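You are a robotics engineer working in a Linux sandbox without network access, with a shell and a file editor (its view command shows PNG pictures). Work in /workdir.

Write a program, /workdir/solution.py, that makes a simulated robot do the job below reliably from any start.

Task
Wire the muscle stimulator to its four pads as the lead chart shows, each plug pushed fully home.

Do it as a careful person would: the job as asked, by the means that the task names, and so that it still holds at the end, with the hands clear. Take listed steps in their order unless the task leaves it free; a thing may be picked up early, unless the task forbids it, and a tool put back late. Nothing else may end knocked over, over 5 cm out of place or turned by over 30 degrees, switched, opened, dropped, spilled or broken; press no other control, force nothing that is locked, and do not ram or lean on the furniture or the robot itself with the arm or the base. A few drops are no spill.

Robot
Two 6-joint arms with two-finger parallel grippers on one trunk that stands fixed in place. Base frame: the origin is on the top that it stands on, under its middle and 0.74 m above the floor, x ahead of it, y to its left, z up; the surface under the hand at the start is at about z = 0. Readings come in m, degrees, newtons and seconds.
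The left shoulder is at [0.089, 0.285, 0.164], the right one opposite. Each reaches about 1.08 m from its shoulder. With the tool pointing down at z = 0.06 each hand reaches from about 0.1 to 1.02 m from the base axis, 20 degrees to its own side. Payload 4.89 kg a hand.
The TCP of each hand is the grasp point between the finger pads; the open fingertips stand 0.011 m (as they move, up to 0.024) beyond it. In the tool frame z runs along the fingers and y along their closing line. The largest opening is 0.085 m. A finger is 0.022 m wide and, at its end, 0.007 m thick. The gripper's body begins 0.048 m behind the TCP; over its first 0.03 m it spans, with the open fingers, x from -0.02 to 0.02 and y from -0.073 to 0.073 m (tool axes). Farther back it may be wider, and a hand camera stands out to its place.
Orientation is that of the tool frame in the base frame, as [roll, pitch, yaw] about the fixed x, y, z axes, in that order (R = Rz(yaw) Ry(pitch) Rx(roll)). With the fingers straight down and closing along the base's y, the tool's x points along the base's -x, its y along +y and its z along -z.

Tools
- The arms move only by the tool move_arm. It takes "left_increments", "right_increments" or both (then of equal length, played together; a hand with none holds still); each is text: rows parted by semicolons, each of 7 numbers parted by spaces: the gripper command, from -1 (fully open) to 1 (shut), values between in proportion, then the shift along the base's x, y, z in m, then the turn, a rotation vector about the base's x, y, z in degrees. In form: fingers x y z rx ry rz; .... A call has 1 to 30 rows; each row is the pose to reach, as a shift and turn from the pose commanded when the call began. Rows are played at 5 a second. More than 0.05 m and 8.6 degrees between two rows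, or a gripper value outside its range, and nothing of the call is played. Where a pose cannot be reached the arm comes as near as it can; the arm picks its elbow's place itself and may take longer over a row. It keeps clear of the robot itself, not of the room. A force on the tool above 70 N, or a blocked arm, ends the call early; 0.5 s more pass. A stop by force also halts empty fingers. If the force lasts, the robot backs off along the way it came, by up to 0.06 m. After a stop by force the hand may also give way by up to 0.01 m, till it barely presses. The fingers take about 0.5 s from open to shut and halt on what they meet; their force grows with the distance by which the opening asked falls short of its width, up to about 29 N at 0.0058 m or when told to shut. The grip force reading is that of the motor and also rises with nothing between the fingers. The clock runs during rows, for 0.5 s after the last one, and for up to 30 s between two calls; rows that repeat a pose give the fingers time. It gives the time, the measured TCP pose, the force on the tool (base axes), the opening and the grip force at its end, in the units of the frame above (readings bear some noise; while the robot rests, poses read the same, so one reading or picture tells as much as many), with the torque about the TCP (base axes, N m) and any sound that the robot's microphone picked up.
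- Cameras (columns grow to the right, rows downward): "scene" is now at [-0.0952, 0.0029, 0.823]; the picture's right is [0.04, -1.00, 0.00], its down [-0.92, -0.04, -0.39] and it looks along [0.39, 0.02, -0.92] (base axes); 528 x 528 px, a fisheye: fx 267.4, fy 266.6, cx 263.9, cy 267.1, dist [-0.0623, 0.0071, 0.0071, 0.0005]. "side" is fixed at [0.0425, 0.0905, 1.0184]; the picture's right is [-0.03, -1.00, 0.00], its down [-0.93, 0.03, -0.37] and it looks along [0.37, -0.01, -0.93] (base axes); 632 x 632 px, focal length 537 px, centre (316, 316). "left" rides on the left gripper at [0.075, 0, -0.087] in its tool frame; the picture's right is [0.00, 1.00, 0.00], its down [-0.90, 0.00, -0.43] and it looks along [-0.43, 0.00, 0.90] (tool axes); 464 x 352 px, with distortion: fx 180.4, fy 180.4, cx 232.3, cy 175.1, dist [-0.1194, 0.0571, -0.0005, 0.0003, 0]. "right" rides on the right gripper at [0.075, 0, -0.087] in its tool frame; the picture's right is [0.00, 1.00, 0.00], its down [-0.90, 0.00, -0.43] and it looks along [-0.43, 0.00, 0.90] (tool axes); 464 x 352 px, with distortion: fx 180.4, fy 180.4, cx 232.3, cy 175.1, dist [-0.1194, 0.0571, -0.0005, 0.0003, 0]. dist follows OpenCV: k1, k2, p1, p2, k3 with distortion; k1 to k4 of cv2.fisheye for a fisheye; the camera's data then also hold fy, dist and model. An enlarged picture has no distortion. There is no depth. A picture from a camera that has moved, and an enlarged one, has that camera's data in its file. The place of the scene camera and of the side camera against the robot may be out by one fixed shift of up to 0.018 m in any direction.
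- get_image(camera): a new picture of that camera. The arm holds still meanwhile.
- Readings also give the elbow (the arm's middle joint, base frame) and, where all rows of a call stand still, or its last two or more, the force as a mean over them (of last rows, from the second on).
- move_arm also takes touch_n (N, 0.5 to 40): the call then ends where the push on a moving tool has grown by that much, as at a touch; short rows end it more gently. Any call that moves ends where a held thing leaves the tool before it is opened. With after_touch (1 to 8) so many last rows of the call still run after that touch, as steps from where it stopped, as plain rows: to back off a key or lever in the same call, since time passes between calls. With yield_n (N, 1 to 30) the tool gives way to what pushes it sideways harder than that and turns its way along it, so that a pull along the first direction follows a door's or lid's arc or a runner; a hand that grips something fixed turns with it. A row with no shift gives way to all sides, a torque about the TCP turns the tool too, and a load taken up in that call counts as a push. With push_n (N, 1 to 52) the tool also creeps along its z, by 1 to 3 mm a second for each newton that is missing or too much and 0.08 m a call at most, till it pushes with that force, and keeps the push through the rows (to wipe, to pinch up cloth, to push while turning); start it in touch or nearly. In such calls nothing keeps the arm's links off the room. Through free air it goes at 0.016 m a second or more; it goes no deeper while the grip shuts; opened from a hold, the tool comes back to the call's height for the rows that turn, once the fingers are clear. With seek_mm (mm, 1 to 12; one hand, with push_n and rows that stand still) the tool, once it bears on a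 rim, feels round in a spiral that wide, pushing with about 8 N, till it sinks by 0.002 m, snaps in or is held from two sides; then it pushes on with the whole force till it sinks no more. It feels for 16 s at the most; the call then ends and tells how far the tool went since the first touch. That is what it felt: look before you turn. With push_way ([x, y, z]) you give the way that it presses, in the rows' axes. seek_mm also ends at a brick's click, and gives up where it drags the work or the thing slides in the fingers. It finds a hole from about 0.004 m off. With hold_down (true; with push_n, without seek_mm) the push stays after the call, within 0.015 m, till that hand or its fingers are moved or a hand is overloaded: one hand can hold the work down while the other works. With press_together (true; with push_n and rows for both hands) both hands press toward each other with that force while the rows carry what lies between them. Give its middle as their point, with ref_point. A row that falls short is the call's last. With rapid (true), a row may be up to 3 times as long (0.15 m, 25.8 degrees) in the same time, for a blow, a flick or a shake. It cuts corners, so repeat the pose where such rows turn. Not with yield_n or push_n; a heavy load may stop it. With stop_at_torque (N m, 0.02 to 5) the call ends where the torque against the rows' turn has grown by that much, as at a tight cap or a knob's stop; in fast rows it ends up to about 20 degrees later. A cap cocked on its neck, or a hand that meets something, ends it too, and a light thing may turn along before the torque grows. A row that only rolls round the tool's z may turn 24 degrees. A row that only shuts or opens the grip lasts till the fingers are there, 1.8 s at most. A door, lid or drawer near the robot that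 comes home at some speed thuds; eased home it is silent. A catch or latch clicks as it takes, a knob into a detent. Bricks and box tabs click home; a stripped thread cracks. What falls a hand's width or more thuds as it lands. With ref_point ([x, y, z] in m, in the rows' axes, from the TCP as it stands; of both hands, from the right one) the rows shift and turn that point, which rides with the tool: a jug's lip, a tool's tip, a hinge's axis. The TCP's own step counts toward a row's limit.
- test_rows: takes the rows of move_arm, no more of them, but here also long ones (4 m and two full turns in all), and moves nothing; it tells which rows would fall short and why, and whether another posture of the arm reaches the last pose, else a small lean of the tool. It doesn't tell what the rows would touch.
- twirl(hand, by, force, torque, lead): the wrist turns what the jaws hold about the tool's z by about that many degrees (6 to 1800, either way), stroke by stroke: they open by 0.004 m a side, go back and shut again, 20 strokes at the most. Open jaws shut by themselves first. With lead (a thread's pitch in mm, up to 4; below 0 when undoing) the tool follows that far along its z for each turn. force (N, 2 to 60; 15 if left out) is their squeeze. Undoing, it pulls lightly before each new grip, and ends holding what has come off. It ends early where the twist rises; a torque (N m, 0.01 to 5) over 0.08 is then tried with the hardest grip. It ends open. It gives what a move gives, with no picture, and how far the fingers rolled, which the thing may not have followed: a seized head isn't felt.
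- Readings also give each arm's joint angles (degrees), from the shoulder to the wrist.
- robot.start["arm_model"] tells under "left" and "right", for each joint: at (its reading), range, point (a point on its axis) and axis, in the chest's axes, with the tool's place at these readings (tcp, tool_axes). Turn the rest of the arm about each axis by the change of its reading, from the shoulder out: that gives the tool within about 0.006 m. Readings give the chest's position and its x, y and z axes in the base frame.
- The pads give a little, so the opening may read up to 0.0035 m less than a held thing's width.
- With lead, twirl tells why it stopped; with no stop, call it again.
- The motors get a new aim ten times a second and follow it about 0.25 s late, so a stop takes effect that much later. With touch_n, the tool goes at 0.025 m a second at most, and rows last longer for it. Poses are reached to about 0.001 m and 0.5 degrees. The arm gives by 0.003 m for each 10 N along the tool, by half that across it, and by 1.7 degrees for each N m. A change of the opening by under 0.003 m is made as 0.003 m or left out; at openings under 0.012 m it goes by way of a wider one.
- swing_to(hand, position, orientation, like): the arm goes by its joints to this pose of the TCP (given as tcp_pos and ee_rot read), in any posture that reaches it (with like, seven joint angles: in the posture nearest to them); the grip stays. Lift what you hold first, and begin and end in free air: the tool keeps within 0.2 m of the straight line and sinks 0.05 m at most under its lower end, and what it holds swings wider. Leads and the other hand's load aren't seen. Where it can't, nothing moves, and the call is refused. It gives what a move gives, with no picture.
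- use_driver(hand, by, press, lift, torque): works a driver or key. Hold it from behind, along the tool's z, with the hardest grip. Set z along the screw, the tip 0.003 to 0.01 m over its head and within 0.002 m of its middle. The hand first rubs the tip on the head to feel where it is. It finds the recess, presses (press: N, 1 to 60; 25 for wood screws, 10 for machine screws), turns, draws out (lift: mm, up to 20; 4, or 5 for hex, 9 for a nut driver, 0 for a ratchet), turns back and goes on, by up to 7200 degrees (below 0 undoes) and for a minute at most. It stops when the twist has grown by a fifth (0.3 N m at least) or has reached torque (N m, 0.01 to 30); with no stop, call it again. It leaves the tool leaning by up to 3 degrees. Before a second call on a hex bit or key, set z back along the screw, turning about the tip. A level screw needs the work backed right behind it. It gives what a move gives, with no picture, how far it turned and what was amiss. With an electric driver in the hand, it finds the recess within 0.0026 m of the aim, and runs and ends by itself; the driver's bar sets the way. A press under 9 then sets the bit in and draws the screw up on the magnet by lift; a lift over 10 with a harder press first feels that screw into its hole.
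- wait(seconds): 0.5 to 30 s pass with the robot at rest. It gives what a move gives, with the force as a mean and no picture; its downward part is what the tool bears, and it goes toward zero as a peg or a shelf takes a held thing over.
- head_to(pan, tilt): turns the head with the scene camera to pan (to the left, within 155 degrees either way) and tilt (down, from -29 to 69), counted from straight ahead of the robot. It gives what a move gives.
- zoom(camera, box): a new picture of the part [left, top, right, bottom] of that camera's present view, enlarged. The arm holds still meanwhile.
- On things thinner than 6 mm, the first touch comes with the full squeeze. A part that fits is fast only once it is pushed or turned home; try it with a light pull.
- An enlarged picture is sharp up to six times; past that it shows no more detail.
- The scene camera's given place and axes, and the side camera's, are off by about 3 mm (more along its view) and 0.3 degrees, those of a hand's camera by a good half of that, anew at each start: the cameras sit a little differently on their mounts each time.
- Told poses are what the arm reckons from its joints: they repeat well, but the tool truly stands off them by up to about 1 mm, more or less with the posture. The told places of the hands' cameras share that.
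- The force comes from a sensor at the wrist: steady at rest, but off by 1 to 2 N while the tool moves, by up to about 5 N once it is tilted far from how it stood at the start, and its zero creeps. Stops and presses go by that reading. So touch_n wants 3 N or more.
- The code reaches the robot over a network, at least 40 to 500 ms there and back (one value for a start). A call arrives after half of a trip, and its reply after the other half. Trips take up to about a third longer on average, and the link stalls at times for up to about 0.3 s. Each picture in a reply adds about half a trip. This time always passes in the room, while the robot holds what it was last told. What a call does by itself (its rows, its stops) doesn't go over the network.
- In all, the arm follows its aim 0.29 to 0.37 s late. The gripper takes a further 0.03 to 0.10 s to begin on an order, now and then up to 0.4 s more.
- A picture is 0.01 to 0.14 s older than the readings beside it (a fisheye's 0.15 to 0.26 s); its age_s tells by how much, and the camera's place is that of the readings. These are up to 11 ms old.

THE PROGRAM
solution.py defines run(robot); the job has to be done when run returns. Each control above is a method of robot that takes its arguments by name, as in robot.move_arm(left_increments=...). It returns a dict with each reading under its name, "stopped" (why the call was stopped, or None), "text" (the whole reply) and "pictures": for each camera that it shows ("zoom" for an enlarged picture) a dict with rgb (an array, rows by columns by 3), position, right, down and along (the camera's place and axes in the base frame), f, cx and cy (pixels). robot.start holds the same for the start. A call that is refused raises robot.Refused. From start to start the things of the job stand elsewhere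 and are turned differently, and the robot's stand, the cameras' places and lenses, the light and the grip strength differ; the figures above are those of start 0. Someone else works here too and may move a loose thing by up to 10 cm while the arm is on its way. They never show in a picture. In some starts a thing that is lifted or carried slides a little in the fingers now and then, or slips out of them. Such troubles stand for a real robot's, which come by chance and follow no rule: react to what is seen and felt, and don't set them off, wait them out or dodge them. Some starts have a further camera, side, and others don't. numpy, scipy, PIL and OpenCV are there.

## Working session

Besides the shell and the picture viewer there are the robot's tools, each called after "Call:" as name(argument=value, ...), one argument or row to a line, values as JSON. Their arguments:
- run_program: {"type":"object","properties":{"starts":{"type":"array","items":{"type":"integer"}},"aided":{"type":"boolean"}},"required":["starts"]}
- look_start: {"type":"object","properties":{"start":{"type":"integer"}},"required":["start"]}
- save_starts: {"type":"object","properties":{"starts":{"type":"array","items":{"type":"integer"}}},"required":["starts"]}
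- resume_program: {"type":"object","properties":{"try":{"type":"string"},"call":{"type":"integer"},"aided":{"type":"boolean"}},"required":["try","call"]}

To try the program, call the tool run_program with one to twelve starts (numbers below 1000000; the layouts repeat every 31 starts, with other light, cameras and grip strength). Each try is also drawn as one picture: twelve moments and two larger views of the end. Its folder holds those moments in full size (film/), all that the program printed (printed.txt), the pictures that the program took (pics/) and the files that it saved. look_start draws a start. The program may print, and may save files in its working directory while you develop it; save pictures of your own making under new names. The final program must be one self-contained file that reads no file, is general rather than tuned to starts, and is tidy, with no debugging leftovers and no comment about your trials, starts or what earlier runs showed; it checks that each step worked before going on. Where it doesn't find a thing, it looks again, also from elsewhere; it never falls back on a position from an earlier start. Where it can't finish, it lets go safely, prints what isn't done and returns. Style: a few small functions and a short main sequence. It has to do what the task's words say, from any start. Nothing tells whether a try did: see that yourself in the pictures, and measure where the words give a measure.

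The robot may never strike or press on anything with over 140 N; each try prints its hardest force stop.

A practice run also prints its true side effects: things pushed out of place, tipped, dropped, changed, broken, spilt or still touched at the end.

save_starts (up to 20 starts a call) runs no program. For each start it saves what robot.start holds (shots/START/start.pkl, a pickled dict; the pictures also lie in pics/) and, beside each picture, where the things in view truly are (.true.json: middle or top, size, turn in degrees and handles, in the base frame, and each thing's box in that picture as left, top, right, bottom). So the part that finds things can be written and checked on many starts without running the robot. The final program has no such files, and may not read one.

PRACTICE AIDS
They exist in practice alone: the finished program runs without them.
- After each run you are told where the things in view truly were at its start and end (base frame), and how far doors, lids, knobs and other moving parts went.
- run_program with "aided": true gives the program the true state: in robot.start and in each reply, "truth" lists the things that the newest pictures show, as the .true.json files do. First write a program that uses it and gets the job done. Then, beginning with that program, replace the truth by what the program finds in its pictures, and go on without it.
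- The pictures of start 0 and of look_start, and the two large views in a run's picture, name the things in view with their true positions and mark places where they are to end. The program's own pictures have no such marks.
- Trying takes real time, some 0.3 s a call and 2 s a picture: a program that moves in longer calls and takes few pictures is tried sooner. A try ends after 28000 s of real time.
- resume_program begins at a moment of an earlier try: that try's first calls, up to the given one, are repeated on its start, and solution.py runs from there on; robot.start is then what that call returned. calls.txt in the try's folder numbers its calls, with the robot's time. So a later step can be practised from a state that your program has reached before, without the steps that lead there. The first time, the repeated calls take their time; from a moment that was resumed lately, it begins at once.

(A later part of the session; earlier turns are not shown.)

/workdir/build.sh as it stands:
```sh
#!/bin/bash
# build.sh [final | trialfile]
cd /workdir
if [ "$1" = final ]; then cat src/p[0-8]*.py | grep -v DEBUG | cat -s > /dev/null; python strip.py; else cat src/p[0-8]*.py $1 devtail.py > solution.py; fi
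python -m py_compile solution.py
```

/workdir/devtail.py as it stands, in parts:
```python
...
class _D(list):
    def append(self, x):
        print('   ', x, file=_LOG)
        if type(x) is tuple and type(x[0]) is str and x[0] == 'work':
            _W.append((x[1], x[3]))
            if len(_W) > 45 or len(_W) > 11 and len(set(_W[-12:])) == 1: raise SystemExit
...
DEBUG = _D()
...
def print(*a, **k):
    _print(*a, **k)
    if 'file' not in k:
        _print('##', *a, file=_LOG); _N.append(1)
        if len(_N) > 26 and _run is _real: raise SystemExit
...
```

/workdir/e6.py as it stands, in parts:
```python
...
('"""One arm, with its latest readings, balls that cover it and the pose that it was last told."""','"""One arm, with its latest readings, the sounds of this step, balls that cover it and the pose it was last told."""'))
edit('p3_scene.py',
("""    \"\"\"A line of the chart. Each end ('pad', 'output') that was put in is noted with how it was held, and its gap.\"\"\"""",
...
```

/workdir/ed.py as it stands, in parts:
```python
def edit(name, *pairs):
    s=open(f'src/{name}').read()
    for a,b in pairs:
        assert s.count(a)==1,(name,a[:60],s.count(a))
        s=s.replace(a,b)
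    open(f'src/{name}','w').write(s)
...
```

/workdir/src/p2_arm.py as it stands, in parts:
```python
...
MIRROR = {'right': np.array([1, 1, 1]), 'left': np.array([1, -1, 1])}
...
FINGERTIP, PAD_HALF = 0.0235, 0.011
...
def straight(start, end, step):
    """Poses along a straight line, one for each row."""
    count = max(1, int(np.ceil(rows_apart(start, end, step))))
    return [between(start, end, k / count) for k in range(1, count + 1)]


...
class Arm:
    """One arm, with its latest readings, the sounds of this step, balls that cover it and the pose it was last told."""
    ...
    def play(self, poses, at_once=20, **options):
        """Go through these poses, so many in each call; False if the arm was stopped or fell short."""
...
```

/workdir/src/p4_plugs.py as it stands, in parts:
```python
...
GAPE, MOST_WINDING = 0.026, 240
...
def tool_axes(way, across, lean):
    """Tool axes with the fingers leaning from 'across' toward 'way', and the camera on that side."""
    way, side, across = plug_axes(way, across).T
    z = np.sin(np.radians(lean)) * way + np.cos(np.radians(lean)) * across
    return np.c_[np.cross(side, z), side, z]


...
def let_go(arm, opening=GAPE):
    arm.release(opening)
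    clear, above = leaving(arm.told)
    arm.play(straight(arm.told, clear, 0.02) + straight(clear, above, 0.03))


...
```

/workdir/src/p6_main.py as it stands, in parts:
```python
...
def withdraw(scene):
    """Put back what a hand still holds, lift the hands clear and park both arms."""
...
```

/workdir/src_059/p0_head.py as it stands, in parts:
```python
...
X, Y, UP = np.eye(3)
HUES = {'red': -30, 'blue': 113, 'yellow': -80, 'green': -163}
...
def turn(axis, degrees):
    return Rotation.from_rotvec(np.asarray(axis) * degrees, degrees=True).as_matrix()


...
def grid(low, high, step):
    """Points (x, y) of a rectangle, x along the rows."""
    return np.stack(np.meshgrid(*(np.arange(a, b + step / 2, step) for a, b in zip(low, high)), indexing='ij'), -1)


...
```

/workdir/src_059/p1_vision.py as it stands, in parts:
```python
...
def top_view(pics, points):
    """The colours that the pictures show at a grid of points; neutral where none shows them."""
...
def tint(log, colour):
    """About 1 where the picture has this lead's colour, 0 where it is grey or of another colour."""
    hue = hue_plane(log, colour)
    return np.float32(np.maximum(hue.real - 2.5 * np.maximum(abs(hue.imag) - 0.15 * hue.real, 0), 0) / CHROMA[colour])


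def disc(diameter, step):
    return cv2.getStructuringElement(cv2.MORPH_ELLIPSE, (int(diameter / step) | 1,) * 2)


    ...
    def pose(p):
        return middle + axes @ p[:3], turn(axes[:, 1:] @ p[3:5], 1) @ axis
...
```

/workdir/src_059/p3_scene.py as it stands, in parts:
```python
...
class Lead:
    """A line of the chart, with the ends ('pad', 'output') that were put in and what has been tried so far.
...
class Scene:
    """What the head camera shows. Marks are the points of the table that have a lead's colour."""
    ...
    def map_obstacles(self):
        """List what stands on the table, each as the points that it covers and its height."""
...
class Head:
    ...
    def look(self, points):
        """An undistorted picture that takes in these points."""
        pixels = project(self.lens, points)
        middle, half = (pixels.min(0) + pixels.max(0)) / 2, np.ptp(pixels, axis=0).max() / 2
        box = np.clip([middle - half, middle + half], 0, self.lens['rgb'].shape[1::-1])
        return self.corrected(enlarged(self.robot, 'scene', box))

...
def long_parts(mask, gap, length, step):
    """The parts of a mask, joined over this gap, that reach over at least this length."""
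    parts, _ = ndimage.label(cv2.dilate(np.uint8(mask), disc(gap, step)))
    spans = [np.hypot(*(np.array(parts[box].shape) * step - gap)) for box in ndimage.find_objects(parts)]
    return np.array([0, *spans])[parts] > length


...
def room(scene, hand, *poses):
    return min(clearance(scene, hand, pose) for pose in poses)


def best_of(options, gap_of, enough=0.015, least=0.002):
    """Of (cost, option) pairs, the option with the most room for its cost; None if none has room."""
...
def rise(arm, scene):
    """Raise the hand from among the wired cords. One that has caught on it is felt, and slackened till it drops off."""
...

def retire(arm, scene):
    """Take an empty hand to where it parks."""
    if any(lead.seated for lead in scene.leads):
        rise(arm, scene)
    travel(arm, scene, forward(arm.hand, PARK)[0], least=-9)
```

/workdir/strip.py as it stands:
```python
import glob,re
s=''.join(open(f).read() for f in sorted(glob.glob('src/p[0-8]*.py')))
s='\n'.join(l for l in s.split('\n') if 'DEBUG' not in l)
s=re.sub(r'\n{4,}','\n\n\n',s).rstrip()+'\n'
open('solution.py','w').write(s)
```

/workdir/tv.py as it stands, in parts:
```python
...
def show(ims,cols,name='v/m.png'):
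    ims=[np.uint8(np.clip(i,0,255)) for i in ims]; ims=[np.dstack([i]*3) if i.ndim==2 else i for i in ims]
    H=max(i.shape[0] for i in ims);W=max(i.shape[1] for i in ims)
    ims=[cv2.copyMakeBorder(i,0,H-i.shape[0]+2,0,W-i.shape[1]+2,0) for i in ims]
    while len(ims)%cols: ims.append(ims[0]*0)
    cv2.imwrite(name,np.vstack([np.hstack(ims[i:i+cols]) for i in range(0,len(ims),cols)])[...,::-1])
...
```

Call:
resume_program(
  try="059_start231",
  call=351,
)

```text
start 231: the program ran to its end; ended at 991 s after 20 calls; force stops 0; side effects: none; picture: runs/061_start231/film.png
truly, at the start (base frame, m): red lead middle [0.239, 0.173, 0.013]; red plug middle [0.121, 0.124, 0.006], turned -58.0 degrees; red plug middle [0.146, 0.085, 0.006], turned -58.0 degrees; blue lead middle [0.401, -0.006, 0.002]; blue plug middle [0.253, -0.025, 0.006], turned -74.0 degrees; blue plug middle [0.266, -0.069, 0.006], turned -74.0 degrees; yellow lead middle [0.278, 0.602, 0.002]; yellow plug middle [0.151, 0.68, 0.006], turned -113.0 degrees; yellow plug middle [0.133, 0.637, 0.006], turned -113.0 degrees; green lead middle [0.289, 0.464, 0.002]; green plug middle [0.185, 0.571, 0.006], turned -127.0 degrees; green plug middle [0.158, 0.535, 0.006], turned -127.0 degrees; clear tube middle [0.345, -0.175, 0.064], turned 180.0 degrees; lead chart middle [0.487, 0.278, 0.089], turned -83.0 degrees; pad board middle [0.272, 0.195, 0.014], turned -87.0 degrees; clear tube middle [0.345, -0.235, 0.064], turned 180.0 degrees
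truly, at the end (base frame, m): red lead middle [0.18, 0.407, 0.034]; red plug middle [0.233, 0.238, 0.04], turned -3.0 degrees; red plug middle [0.288, 0.512, 0.036], turned 82.0 degrees; blue lead middle [0.402, -0.013, 0.002]; blue plug middle [0.253, -0.026, 0.006], turned -77.0 degrees; blue plug middle [0.267, -0.076, 0.006], turned -84.0 degrees; yellow lead middle [0.383, 0.655, 0.005]; yellow plug middle [0.224, 0.641, 0.008], turned -98.0 degrees; yellow plug middle [0.276, 0.705, 0.006], turned -120.0 degrees; green lead middle [0.346, -0.075, 0.027]; green plug middle [0.299, -0.077, 0.013], turned -75.0 degrees; green plug middle [0.255, 0.008, 0.008], turned -100.0 degrees; clear tube middle [0.345, -0.175, 0.064], turned 180.0 degrees; clear tube middle [0.345, -0.235, 0.064], turned 180.0 degrees; yellow ball middle [0.265, -0.175, 0.017], turned 180.0 degrees; green ball middle [0.265, -0.235, 0.017], turned 180.0 degrees
```

```bash
cd /workdir; cut -c1-150 runs/061_start231/log.txt | grep -v " z0"; cat > q.py <<'E'
from sv import *
import glob
run=sys.argv[1]
ims=[cv2.resize(Z(run,n+1)['pic']['rgb'],(400,304)) for n in range(len(glob.glob(f'runs/{run}/z*.pkl')))]
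show(ims,4)
E
python q.py 061_start231
```

```text
1 t961 grip<release<trial r [ 0.3138 -0.045   0.0363] [-180, 0, 0] F [0.9, 0.1, 0.3] w 0.0255 0.1   
2 t963 trial<run<<module> r [ 0.3134 -0.045   0.1562] [-180, 0, 0] F [0.7, 0.2, 0.6] w 0.0255 0.0   
4 t965 grip<trial<run r [ 0.3135 -0.0449  0.1561] [-180, 0, 0] F [0.9, 0.4, 0.2] w 0.0852 0.1   
6 t969 trial<run<<module> r [ 0.3134 -0.0448  0.1562] [-145, 0, 0] F [1.0, -0.6, -0.4] w 0.0852 0.0   
8 t973 trial<run<<module> r [ 0.3137 -0.0449  0.156 ] [145, 0, 0] F [0.0, 1.3, 0.7] w 0.0852 0.1   
10 t977 trial<run<<module> r [ 0.3133 -0.0447  0.1561] [-125, 0, 0] F [0.0, -0.8, -1.6] w 0.0852 0.1   
12 t982 trial<run<<module> r [ 0.3142 -0.045   0.1564] [125, 0, 0] F [0.4, 1.7, 1.1] w 0.0852 0.1   
14 t986 trial<run<<module> r [ 0.3139 -0.045   0.1565] [-180, 0, 0] F [0.7, 0.6, 0.6] w 0.0852 0.2   
16 t988 grip<trial<run r [ 0.314  -0.045   0.1564] [-180, 0, 0] F [0.7, 0.1, 0.6] w 0.0261 0.1   
17 t990 trial<run<<module> r [ 0.3134 -0.0452  0.2596] [-180, 0, 0] F [1.1, -0.1, 0.1] w 0.0261 0.1   
```

View /workdir/v/m.png

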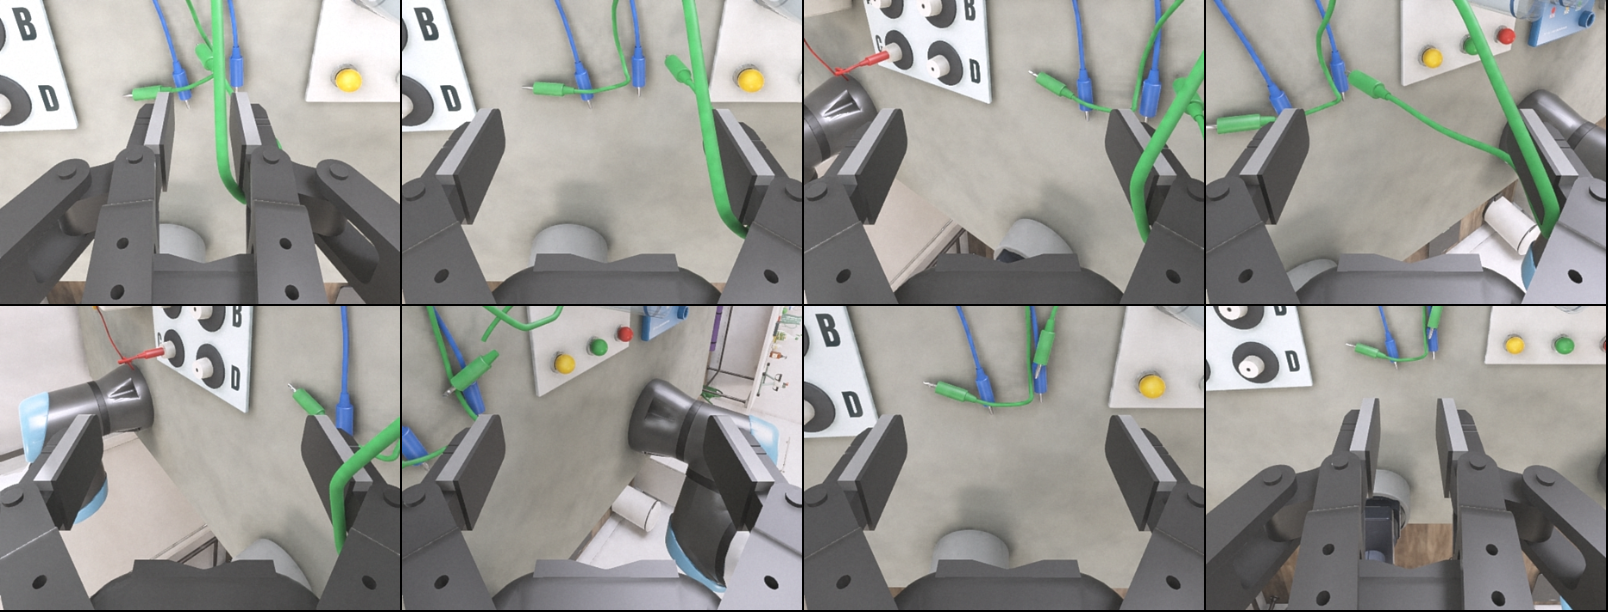

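```bash
cd /workdir; cat > e.py <<'E'
from ed import *
edit('p3_scene.py',
('''def retire(arm, scene):
    """Take an empty hand to where it parks."""
    if any(lead.seated for lead in scene.leads):
        rise(arm, scene)
''','''def hooking_finger(pic, pose):
    """The side (1, -1) of the finger that a cord hangs on, as thick in the picture as it would be there; 0 if there is none."""
    step = 0.0004
    y, z = np.moveaxis(grid((-0.055, -0.04), (0.055, 0.04), step), -1, 0)
    view = top_view([pic], pose[0] + np.dstack([0 * y + PAD_HALF, y, z]) @ pose[1].T)
    for colour in HUES:
        mask = np.uint8(tint(view, colour) > 0.4)
        thick, bulky = (cv2.morphologyEx(mask, cv2.MORPH_OPEN, disc(width, step)) for width in (0.0022, 0.008))
        cord = thick > cv2.dilate(bulky, disc(0.006, step))
        cord &= long_parts(cord, 2 * step, 0.028, step) & (z < 0.005)
        if cord.any():
            return np.sign(y[cord][z[cord].argmin()])
    return 0


def unhook(arm, scene):
    """A coiled cord may spring up between the opening fingers and stay on one: raise that finger till it slides off."""
    p, R = arm.told
    upright = tool_axes(np.cross(UP, R[:, 1]), -UP, 0)
    for roll in (58, 66, 74):
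        if not (side := hooking_finger(arm.look(arm.pose[0], 1.6), arm.pose)):
            break
        DEBUG.append(('hooked', side, roll))
        options = [(ahead / 10 + abs(yaw) / 9000, (p + ahead * X, turn(UP, yaw) @ upright @ turn(X, -side * roll)))
                   for ahead, yaw in product((0, 0.05, 0.1), range(-90, 91, 30))]
        if (pose := best_of(options, lambda pose: room(scene, arm.hand, *straight(arm.told, pose, 0.02)), 0.025)) is None:
            break
        arm.opening = 0.085
        arm.play(straight(arm.told, pose, 0.02) + [pose] * 4)
    arm.opening = GAPE


def retire(arm, scene):
    """Take an empty hand to where it parks."""
    if any(lead.seated for lead in scene.leads):
        rise(arm, scene)
    if arm.opening and arm.pose[0][2] < 0.3:
        unhook(arm, scene)
'''))
E
python e.py; ./build.sh; grep -n "^def turn" -A4 src/p0_head.py; cat > q.py <<'E'
from sv import *
import glob
def pose_of(d):
    h=d['cam']; r=d['read']; return np.array(r[h+'_tcp_pos']),Rotation.from_euler('xyz',r[h+'_ee_rot'],degrees=True).as_matrix()
for run,ns in (('061_start231',range(1,9)),('060_start231',(1,3,5,7,9,11))):
    print(run,[hooking_finger(Z(run,n)['pic'],pose_of(Z(run,n))) for n in ns])
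tot=0; bad=[]
for f in sorted(glob.glob('runs/05[4-9]*/log.txt')):
    run=f.split('/')[1]
    for l in open(f):
        m=re.search(r' z(\d+) look<(hover_views|calibrate|carry<calibrate|carry<push_again).* (left|right)',l)
        if m:
            d=Z(run,int(m.group(1))); tot+=1
            if hooking_finger(d['pic'],pose_of(d)): print(run,l.strip()); bad.append(cv2.resize(d['pic']['rgb'],(400,304)))
print(tot,len(bad))
if bad: show(bad[:12],4)
E
python q.py
```

```text
60:def turn(axis, degrees):
61-    return Rotation.from_rotvec(np.asarray(axis) * degrees, degrees=True).as_matrix()
62-
63-
64-def angle_of(R):
061_start231 [np.float64(1.0), np.float64(1.0), np.float64(1.0), np.float64(1.0), np.float64(1.0), 0, 0, 0]
060_start231 [np.float64(-1.0), np.float64(-1.0), np.float64(1.0), np.float64(1.0), np.float64(1.0), np.float64(1.0)]
054_start28 17 z010 look<calibrate<run left real 21
057_start31 407 z106 look<hover_views<arched_places right real 1544
057_start31 429 z111 look<hover_views<arched_places right real 1632
057_start38 492 z134 look<hover_views<arched_places right real 2038
057_start38 514 z139 look<hover_views<arched_places right real 2142
058_start56 481 z111 look<hover_views<arched_places right real 1427
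058_start59 16 z009 look<calibrate<run right real 30
058_start59 17 z010 look<calibrate<run left real 31
059_start231 20 z011 look<carry<calibrate right real 45
059_start98 564 z133 look<hover_views<arched_places right real 1641
059_start99 17 z010 look<calibrate<run left real 40
151 11
```

View /workdir/v/m.png

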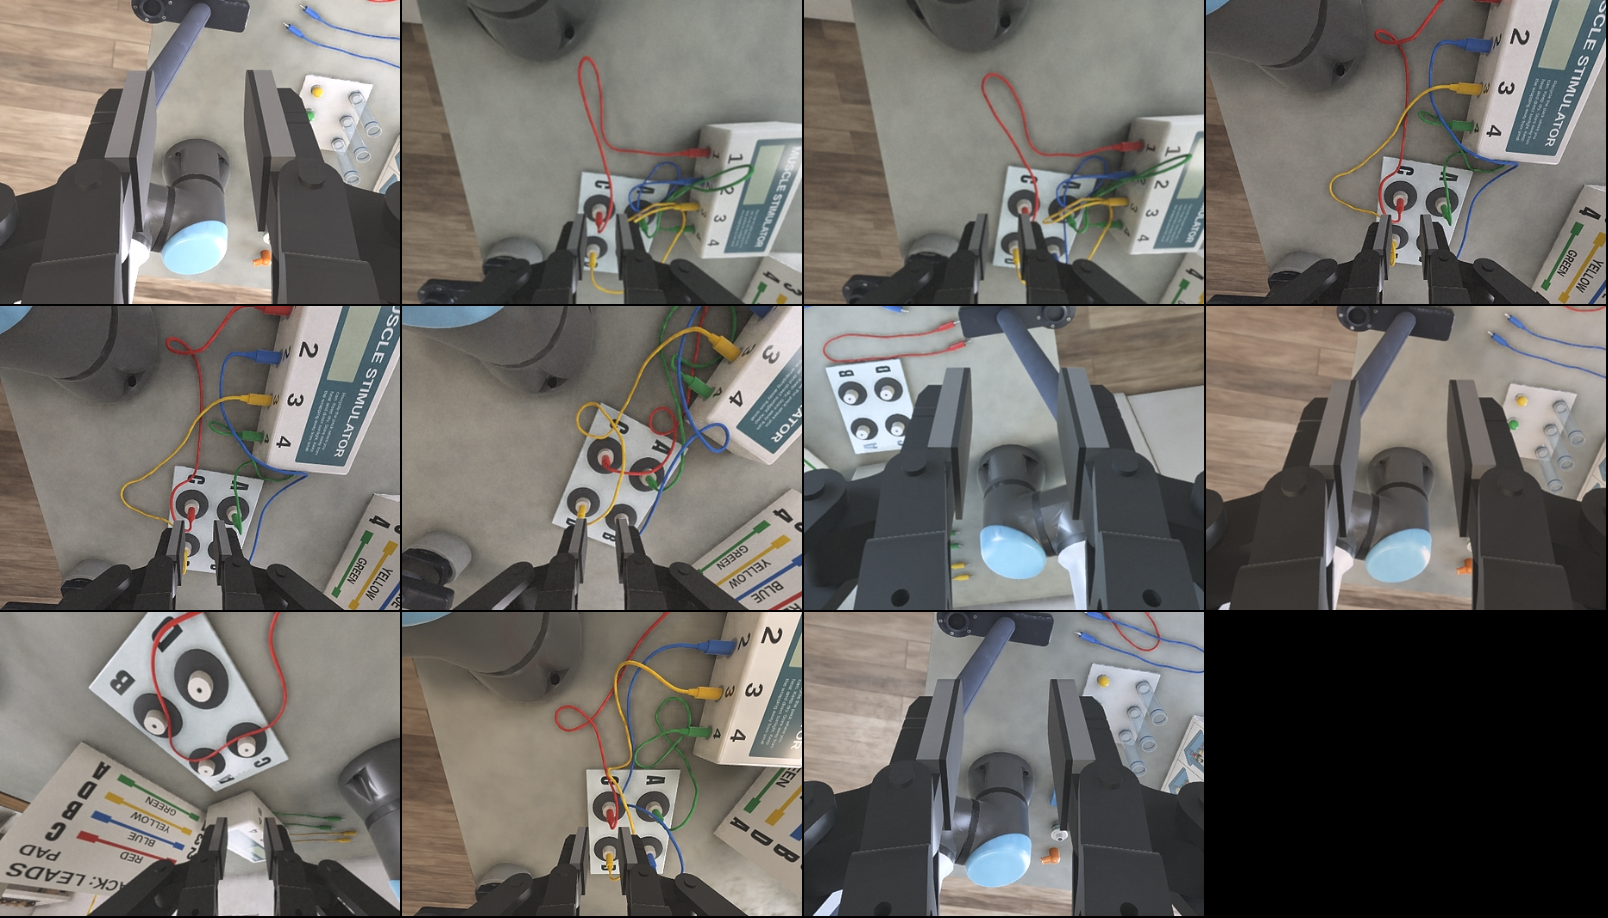

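```bash
cd /workdir; cat > e.py <<'E'
from ed import *
edit('p3_scene.py',
("def hooking_finger(pic, pose):","def hooking_finger(pic, pose, opening):"),
("(0.0022, 0.008)","(0.0026, 0.008)"),
("0.028, step) & (z < 0.005)","0.028, step) & (z < -0.005) & (abs(y) < opening / 2 + 0.002)"),
("hooking_finger(arm.look(arm.pose[0], 1.6), arm.pose)","hooking_finger(arm.look(arm.pose[0], 1.6), arm.pose, arm.width)"))
E
python e.py; ./build.sh; cat > q.py <<'E'
from sv import *
import glob
def pose_of(d):
    h=d['cam']; r=d['read']; return np.array(r[h+'_tcp_pos']),Rotation.from_euler('xyz',r[h+'_ee_rot'],degrees=True).as_matrix()
def hf(d): return int(hooking_finger(d['pic'],pose_of(d),d['read'][d['cam']+'_width']))
ims=[]
for run,ns in (('061_start231',range(1,9)),('060_start231',(1,3,5,7,9,11))):
    print(run,[hf(Z(run,n)) for n in ns])
for run,n in (('061_start231',1),('061_start231',2),('060_start231',7),('060_start231',9)):
    d=Z(run,n); pose=pose_of(d); step=0.0004
    y, z = np.moveaxis(grid((-0.055, -0.04), (0.055, 0.04), step), -1, 0)
    view = top_view([d['pic']], pose[0] + np.dstack([0 * y + PAD_HALF, y, z]) @ pose[1].T)
    m=np.uint8(tint(view,'green')>0.4); dt=cv2.distanceTransform(m,cv2.DIST_L2,5)*0.8
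    print(n,[round(float(dt[:,k].max()),1) for k in range(20,200,12)])
tot=0; bad=[]
for f in sorted(glob.glob('runs/05[4-9]*/log.txt')):
    run=f.split('/')[1]
    for l in open(f):
        m=re.search(r' z(\d+) look<(hover_views|calibrate|carry<calibrate|carry<push_again).* (left|right)',l)
        if m:
            d=Z(run,int(m.group(1))); tot+=1
            if hf(d): print(run,l.strip())
print(tot)
E
python q.py
```

```text
061_start231 [1, 1, 1, 1, 1, 0, 0, 0]
060_start231 [0, 1, 1, 1, 1, 1]
1 [2.9, 3.4, 4.0, 4.0, 4.8, 4.2, 4.8, 4.8, 4.8, 4.8, 5.6, 10.5, 8.0, 7.2, 6.9]
2 [4.3, 4.2, 4.8, 4.8, 5.3, 5.3, 5.3, 5.8, 5.8, 6.4, 5.6, 6.4, 12.0, 10.9, 8.5]
7 [2.9, 3.4, 4.0, 4.2, 4.0, 4.2, 4.2, 4.8, 4.3, 4.0, 4.8, 4.8, 4.8, 4.8, 6.4]
9 [3.2, 3.2, 3.2, 4.0, 4.0, 3.4, 3.4, 4.0, 4.0, 4.0, 4.2, 4.8, 5.0, 6.7, 7.5]
151
```

```bash
cd /workdir; cat > t17.py <<'E'

def trial(robot):
    arms = {h: Arm(robot, h) for h in MIRROR}; arm = arms['right']; arm.opening = 0
    leads = [Lead('red',0,'C',2),Lead('blue',1,'B',1),Lead('yellow',2,'D',3),Lead('green',3,'A',0)]
    leads[0].seated = {'pad','output'}; leads[0].snapped = {'pad','output'}
    sc = Scene(np.array([-0.09,0,0.82]), arms, leads, {'pad': np.array([0.272,0.195,0,3]), 'output': np.array([0.35,0.44,0,-8])})
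    sc.clutter = np.vstack([grid((0.24,-0.5),(0.6,-0.14),0.006).reshape(-1,2), grid((0.46,0.13),(0.6,0.42),0.006).reshape(-1,2)]); sc.tall = sc.clutter[:0]
    sc.map_obstacles()
    let_go(arm, GAPE)
    withdraw(sc)
    arm.look(arm.pose[0], 1.0)
E
./build.sh t17.py
```

```text
(no output)
```

Call:
resume_program(
  try="059_start231",
  call=351,
)

```text
start 231: the program ran to its end; ended at 979 s after 10 calls; force stops 0; side effects: none; picture: runs/062_start231/film.png
truly, at the start (base frame, m): red lead middle [0.239, 0.173, 0.013]; red plug middle [0.121, 0.124, 0.006], turned -58.0 degrees; red plug middle [0.146, 0.085, 0.006], turned -58.0 degrees; blue lead middle [0.401, -0.006, 0.002]; blue plug middle [0.253, -0.025, 0.006], turned -74.0 degrees; blue plug middle [0.266, -0.069, 0.006], turned -74.0 degrees; yellow lead middle [0.278, 0.602, 0.002]; yellow plug middle [0.151, 0.68, 0.006], turned -113.0 degrees; yellow plug middle [0.133, 0.637, 0.006], turned -113.0 degrees; green lead middle [0.289, 0.464, 0.002]; green plug middle [0.185, 0.571, 0.006], turned -127.0 degrees; green plug middle [0.158, 0.535, 0.006], turned -127.0 degrees; clear tube middle [0.345, -0.175, 0.064], turned 180.0 degrees; lead chart middle [0.487, 0.278, 0.089], turned -83.0 degrees; pad board middle [0.272, 0.195, 0.014], turned -87.0 degrees; clear tube middle [0.345, -0.235, 0.064], turned 180.0 degrees
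truly, at the end (base frame, m): red lead middle [0.18, 0.407, 0.034]; red plug middle [0.233, 0.238, 0.04], turned -3.0 degrees; red plug middle [0.288, 0.512, 0.036], turned 82.0 degrees; blue lead middle [0.402, -0.013, 0.002]; blue plug middle [0.253, -0.026, 0.006], turned -77.0 degrees; blue plug middle [0.267, -0.076, 0.006], turned -85.0 degrees; yellow lead middle [0.383, 0.655, 0.005]; yellow plug middle [0.224, 0.641, 0.008], turned -98.0 degrees; yellow plug middle [0.276, 0.705, 0.006], turned -120.0 degrees; green lead middle [0.316, 0.002, 0.013]; green plug middle [0.358, -0.071, 0.008], turned 63.0 degrees; green plug middle [0.249, 0.008, 0.008], turned -95.0 degrees
```

```bash
cd /workdir; cut -c1-150 runs/062_start231/log.txt
```

```text
1 t961 grip<release<let_go r [ 0.3138 -0.045   0.0363] [-180, 0, 0] F [0.9, 0.1, 0.3] w 0.0255 0.1   
2 t963 let_go<trial<run r [ 0.3134 -0.045   0.1562] [-180, 0, 0] F [0.7, 0.2, 0.6] w 0.0255 0.0   
3 t968 rise<retire<withdraw r [ 0.3134 -0.0454  0.2596] [-180, 0, 0] F [0.8, -0.2, 0.0] w 0.0255 0.1   
4 z001 look<unhook<retire right real 16
    ('hooked', np.float64(1.0), 58)
5 t973 unhook<retire<withdraw r [ 0.3134 -0.0454  0.2599] [122, 0, 0] F [0.3, 1.5, 0.6] w 0.0852 0.0  ['heard: thud'] 
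6 z002 look<unhook<retire right real 24
7 t978 travel<retire<withdraw r [-0.0397 -0.2141  0.6724] [180, 0, -100] F [0.5, 0.2, 0.3] w 0.0261 0.0   
8 z003 look<trial<run right real 28
```

```bash
cd /workdir && cat build.sh && ./build.sh final && wc -l solution.py && python -m py_compile solution.py && python lint.py 130 | head -30 && grep -n -i "debug\|trial\|open(" solution.py | head -20
```

```text
#!/bin/bash
# build.sh [final | trialfile]
cd /workdir
if [ "$1" = final ]; then cat src/p[0-8]*.py | grep -v DEBUG | cat -s > /dev/null; python strip.py; else cat src/p[0-8]*.py $1 devtail.py > solution.py; fi
python -m py_compile solution.py
2201 solution.py
unused global run
shadows unit v
shadows at_height z
shadows inside v
shadows inside u
shadows project r
shadows plug_template v
shadows plug_template u
shadows cord_template v
shadows cord_template u
shadows board_template v
shadows board_template r
shadows board_template u
shadows case_template v
shadows case_template u
shadows find_flat z
shadows chart_sheet side
shadows read_pads v
shadows read_pads u
long fit_edges 29
shadows frame_edges z
shadows plug_axes side
shadows plug_edges side
shadows seat_gap side
shadows plug_before side
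shadows cord_beside v
shadows cord_beside u
shadows finger_middle z
shadows finger_middle y
shadows forward z
```

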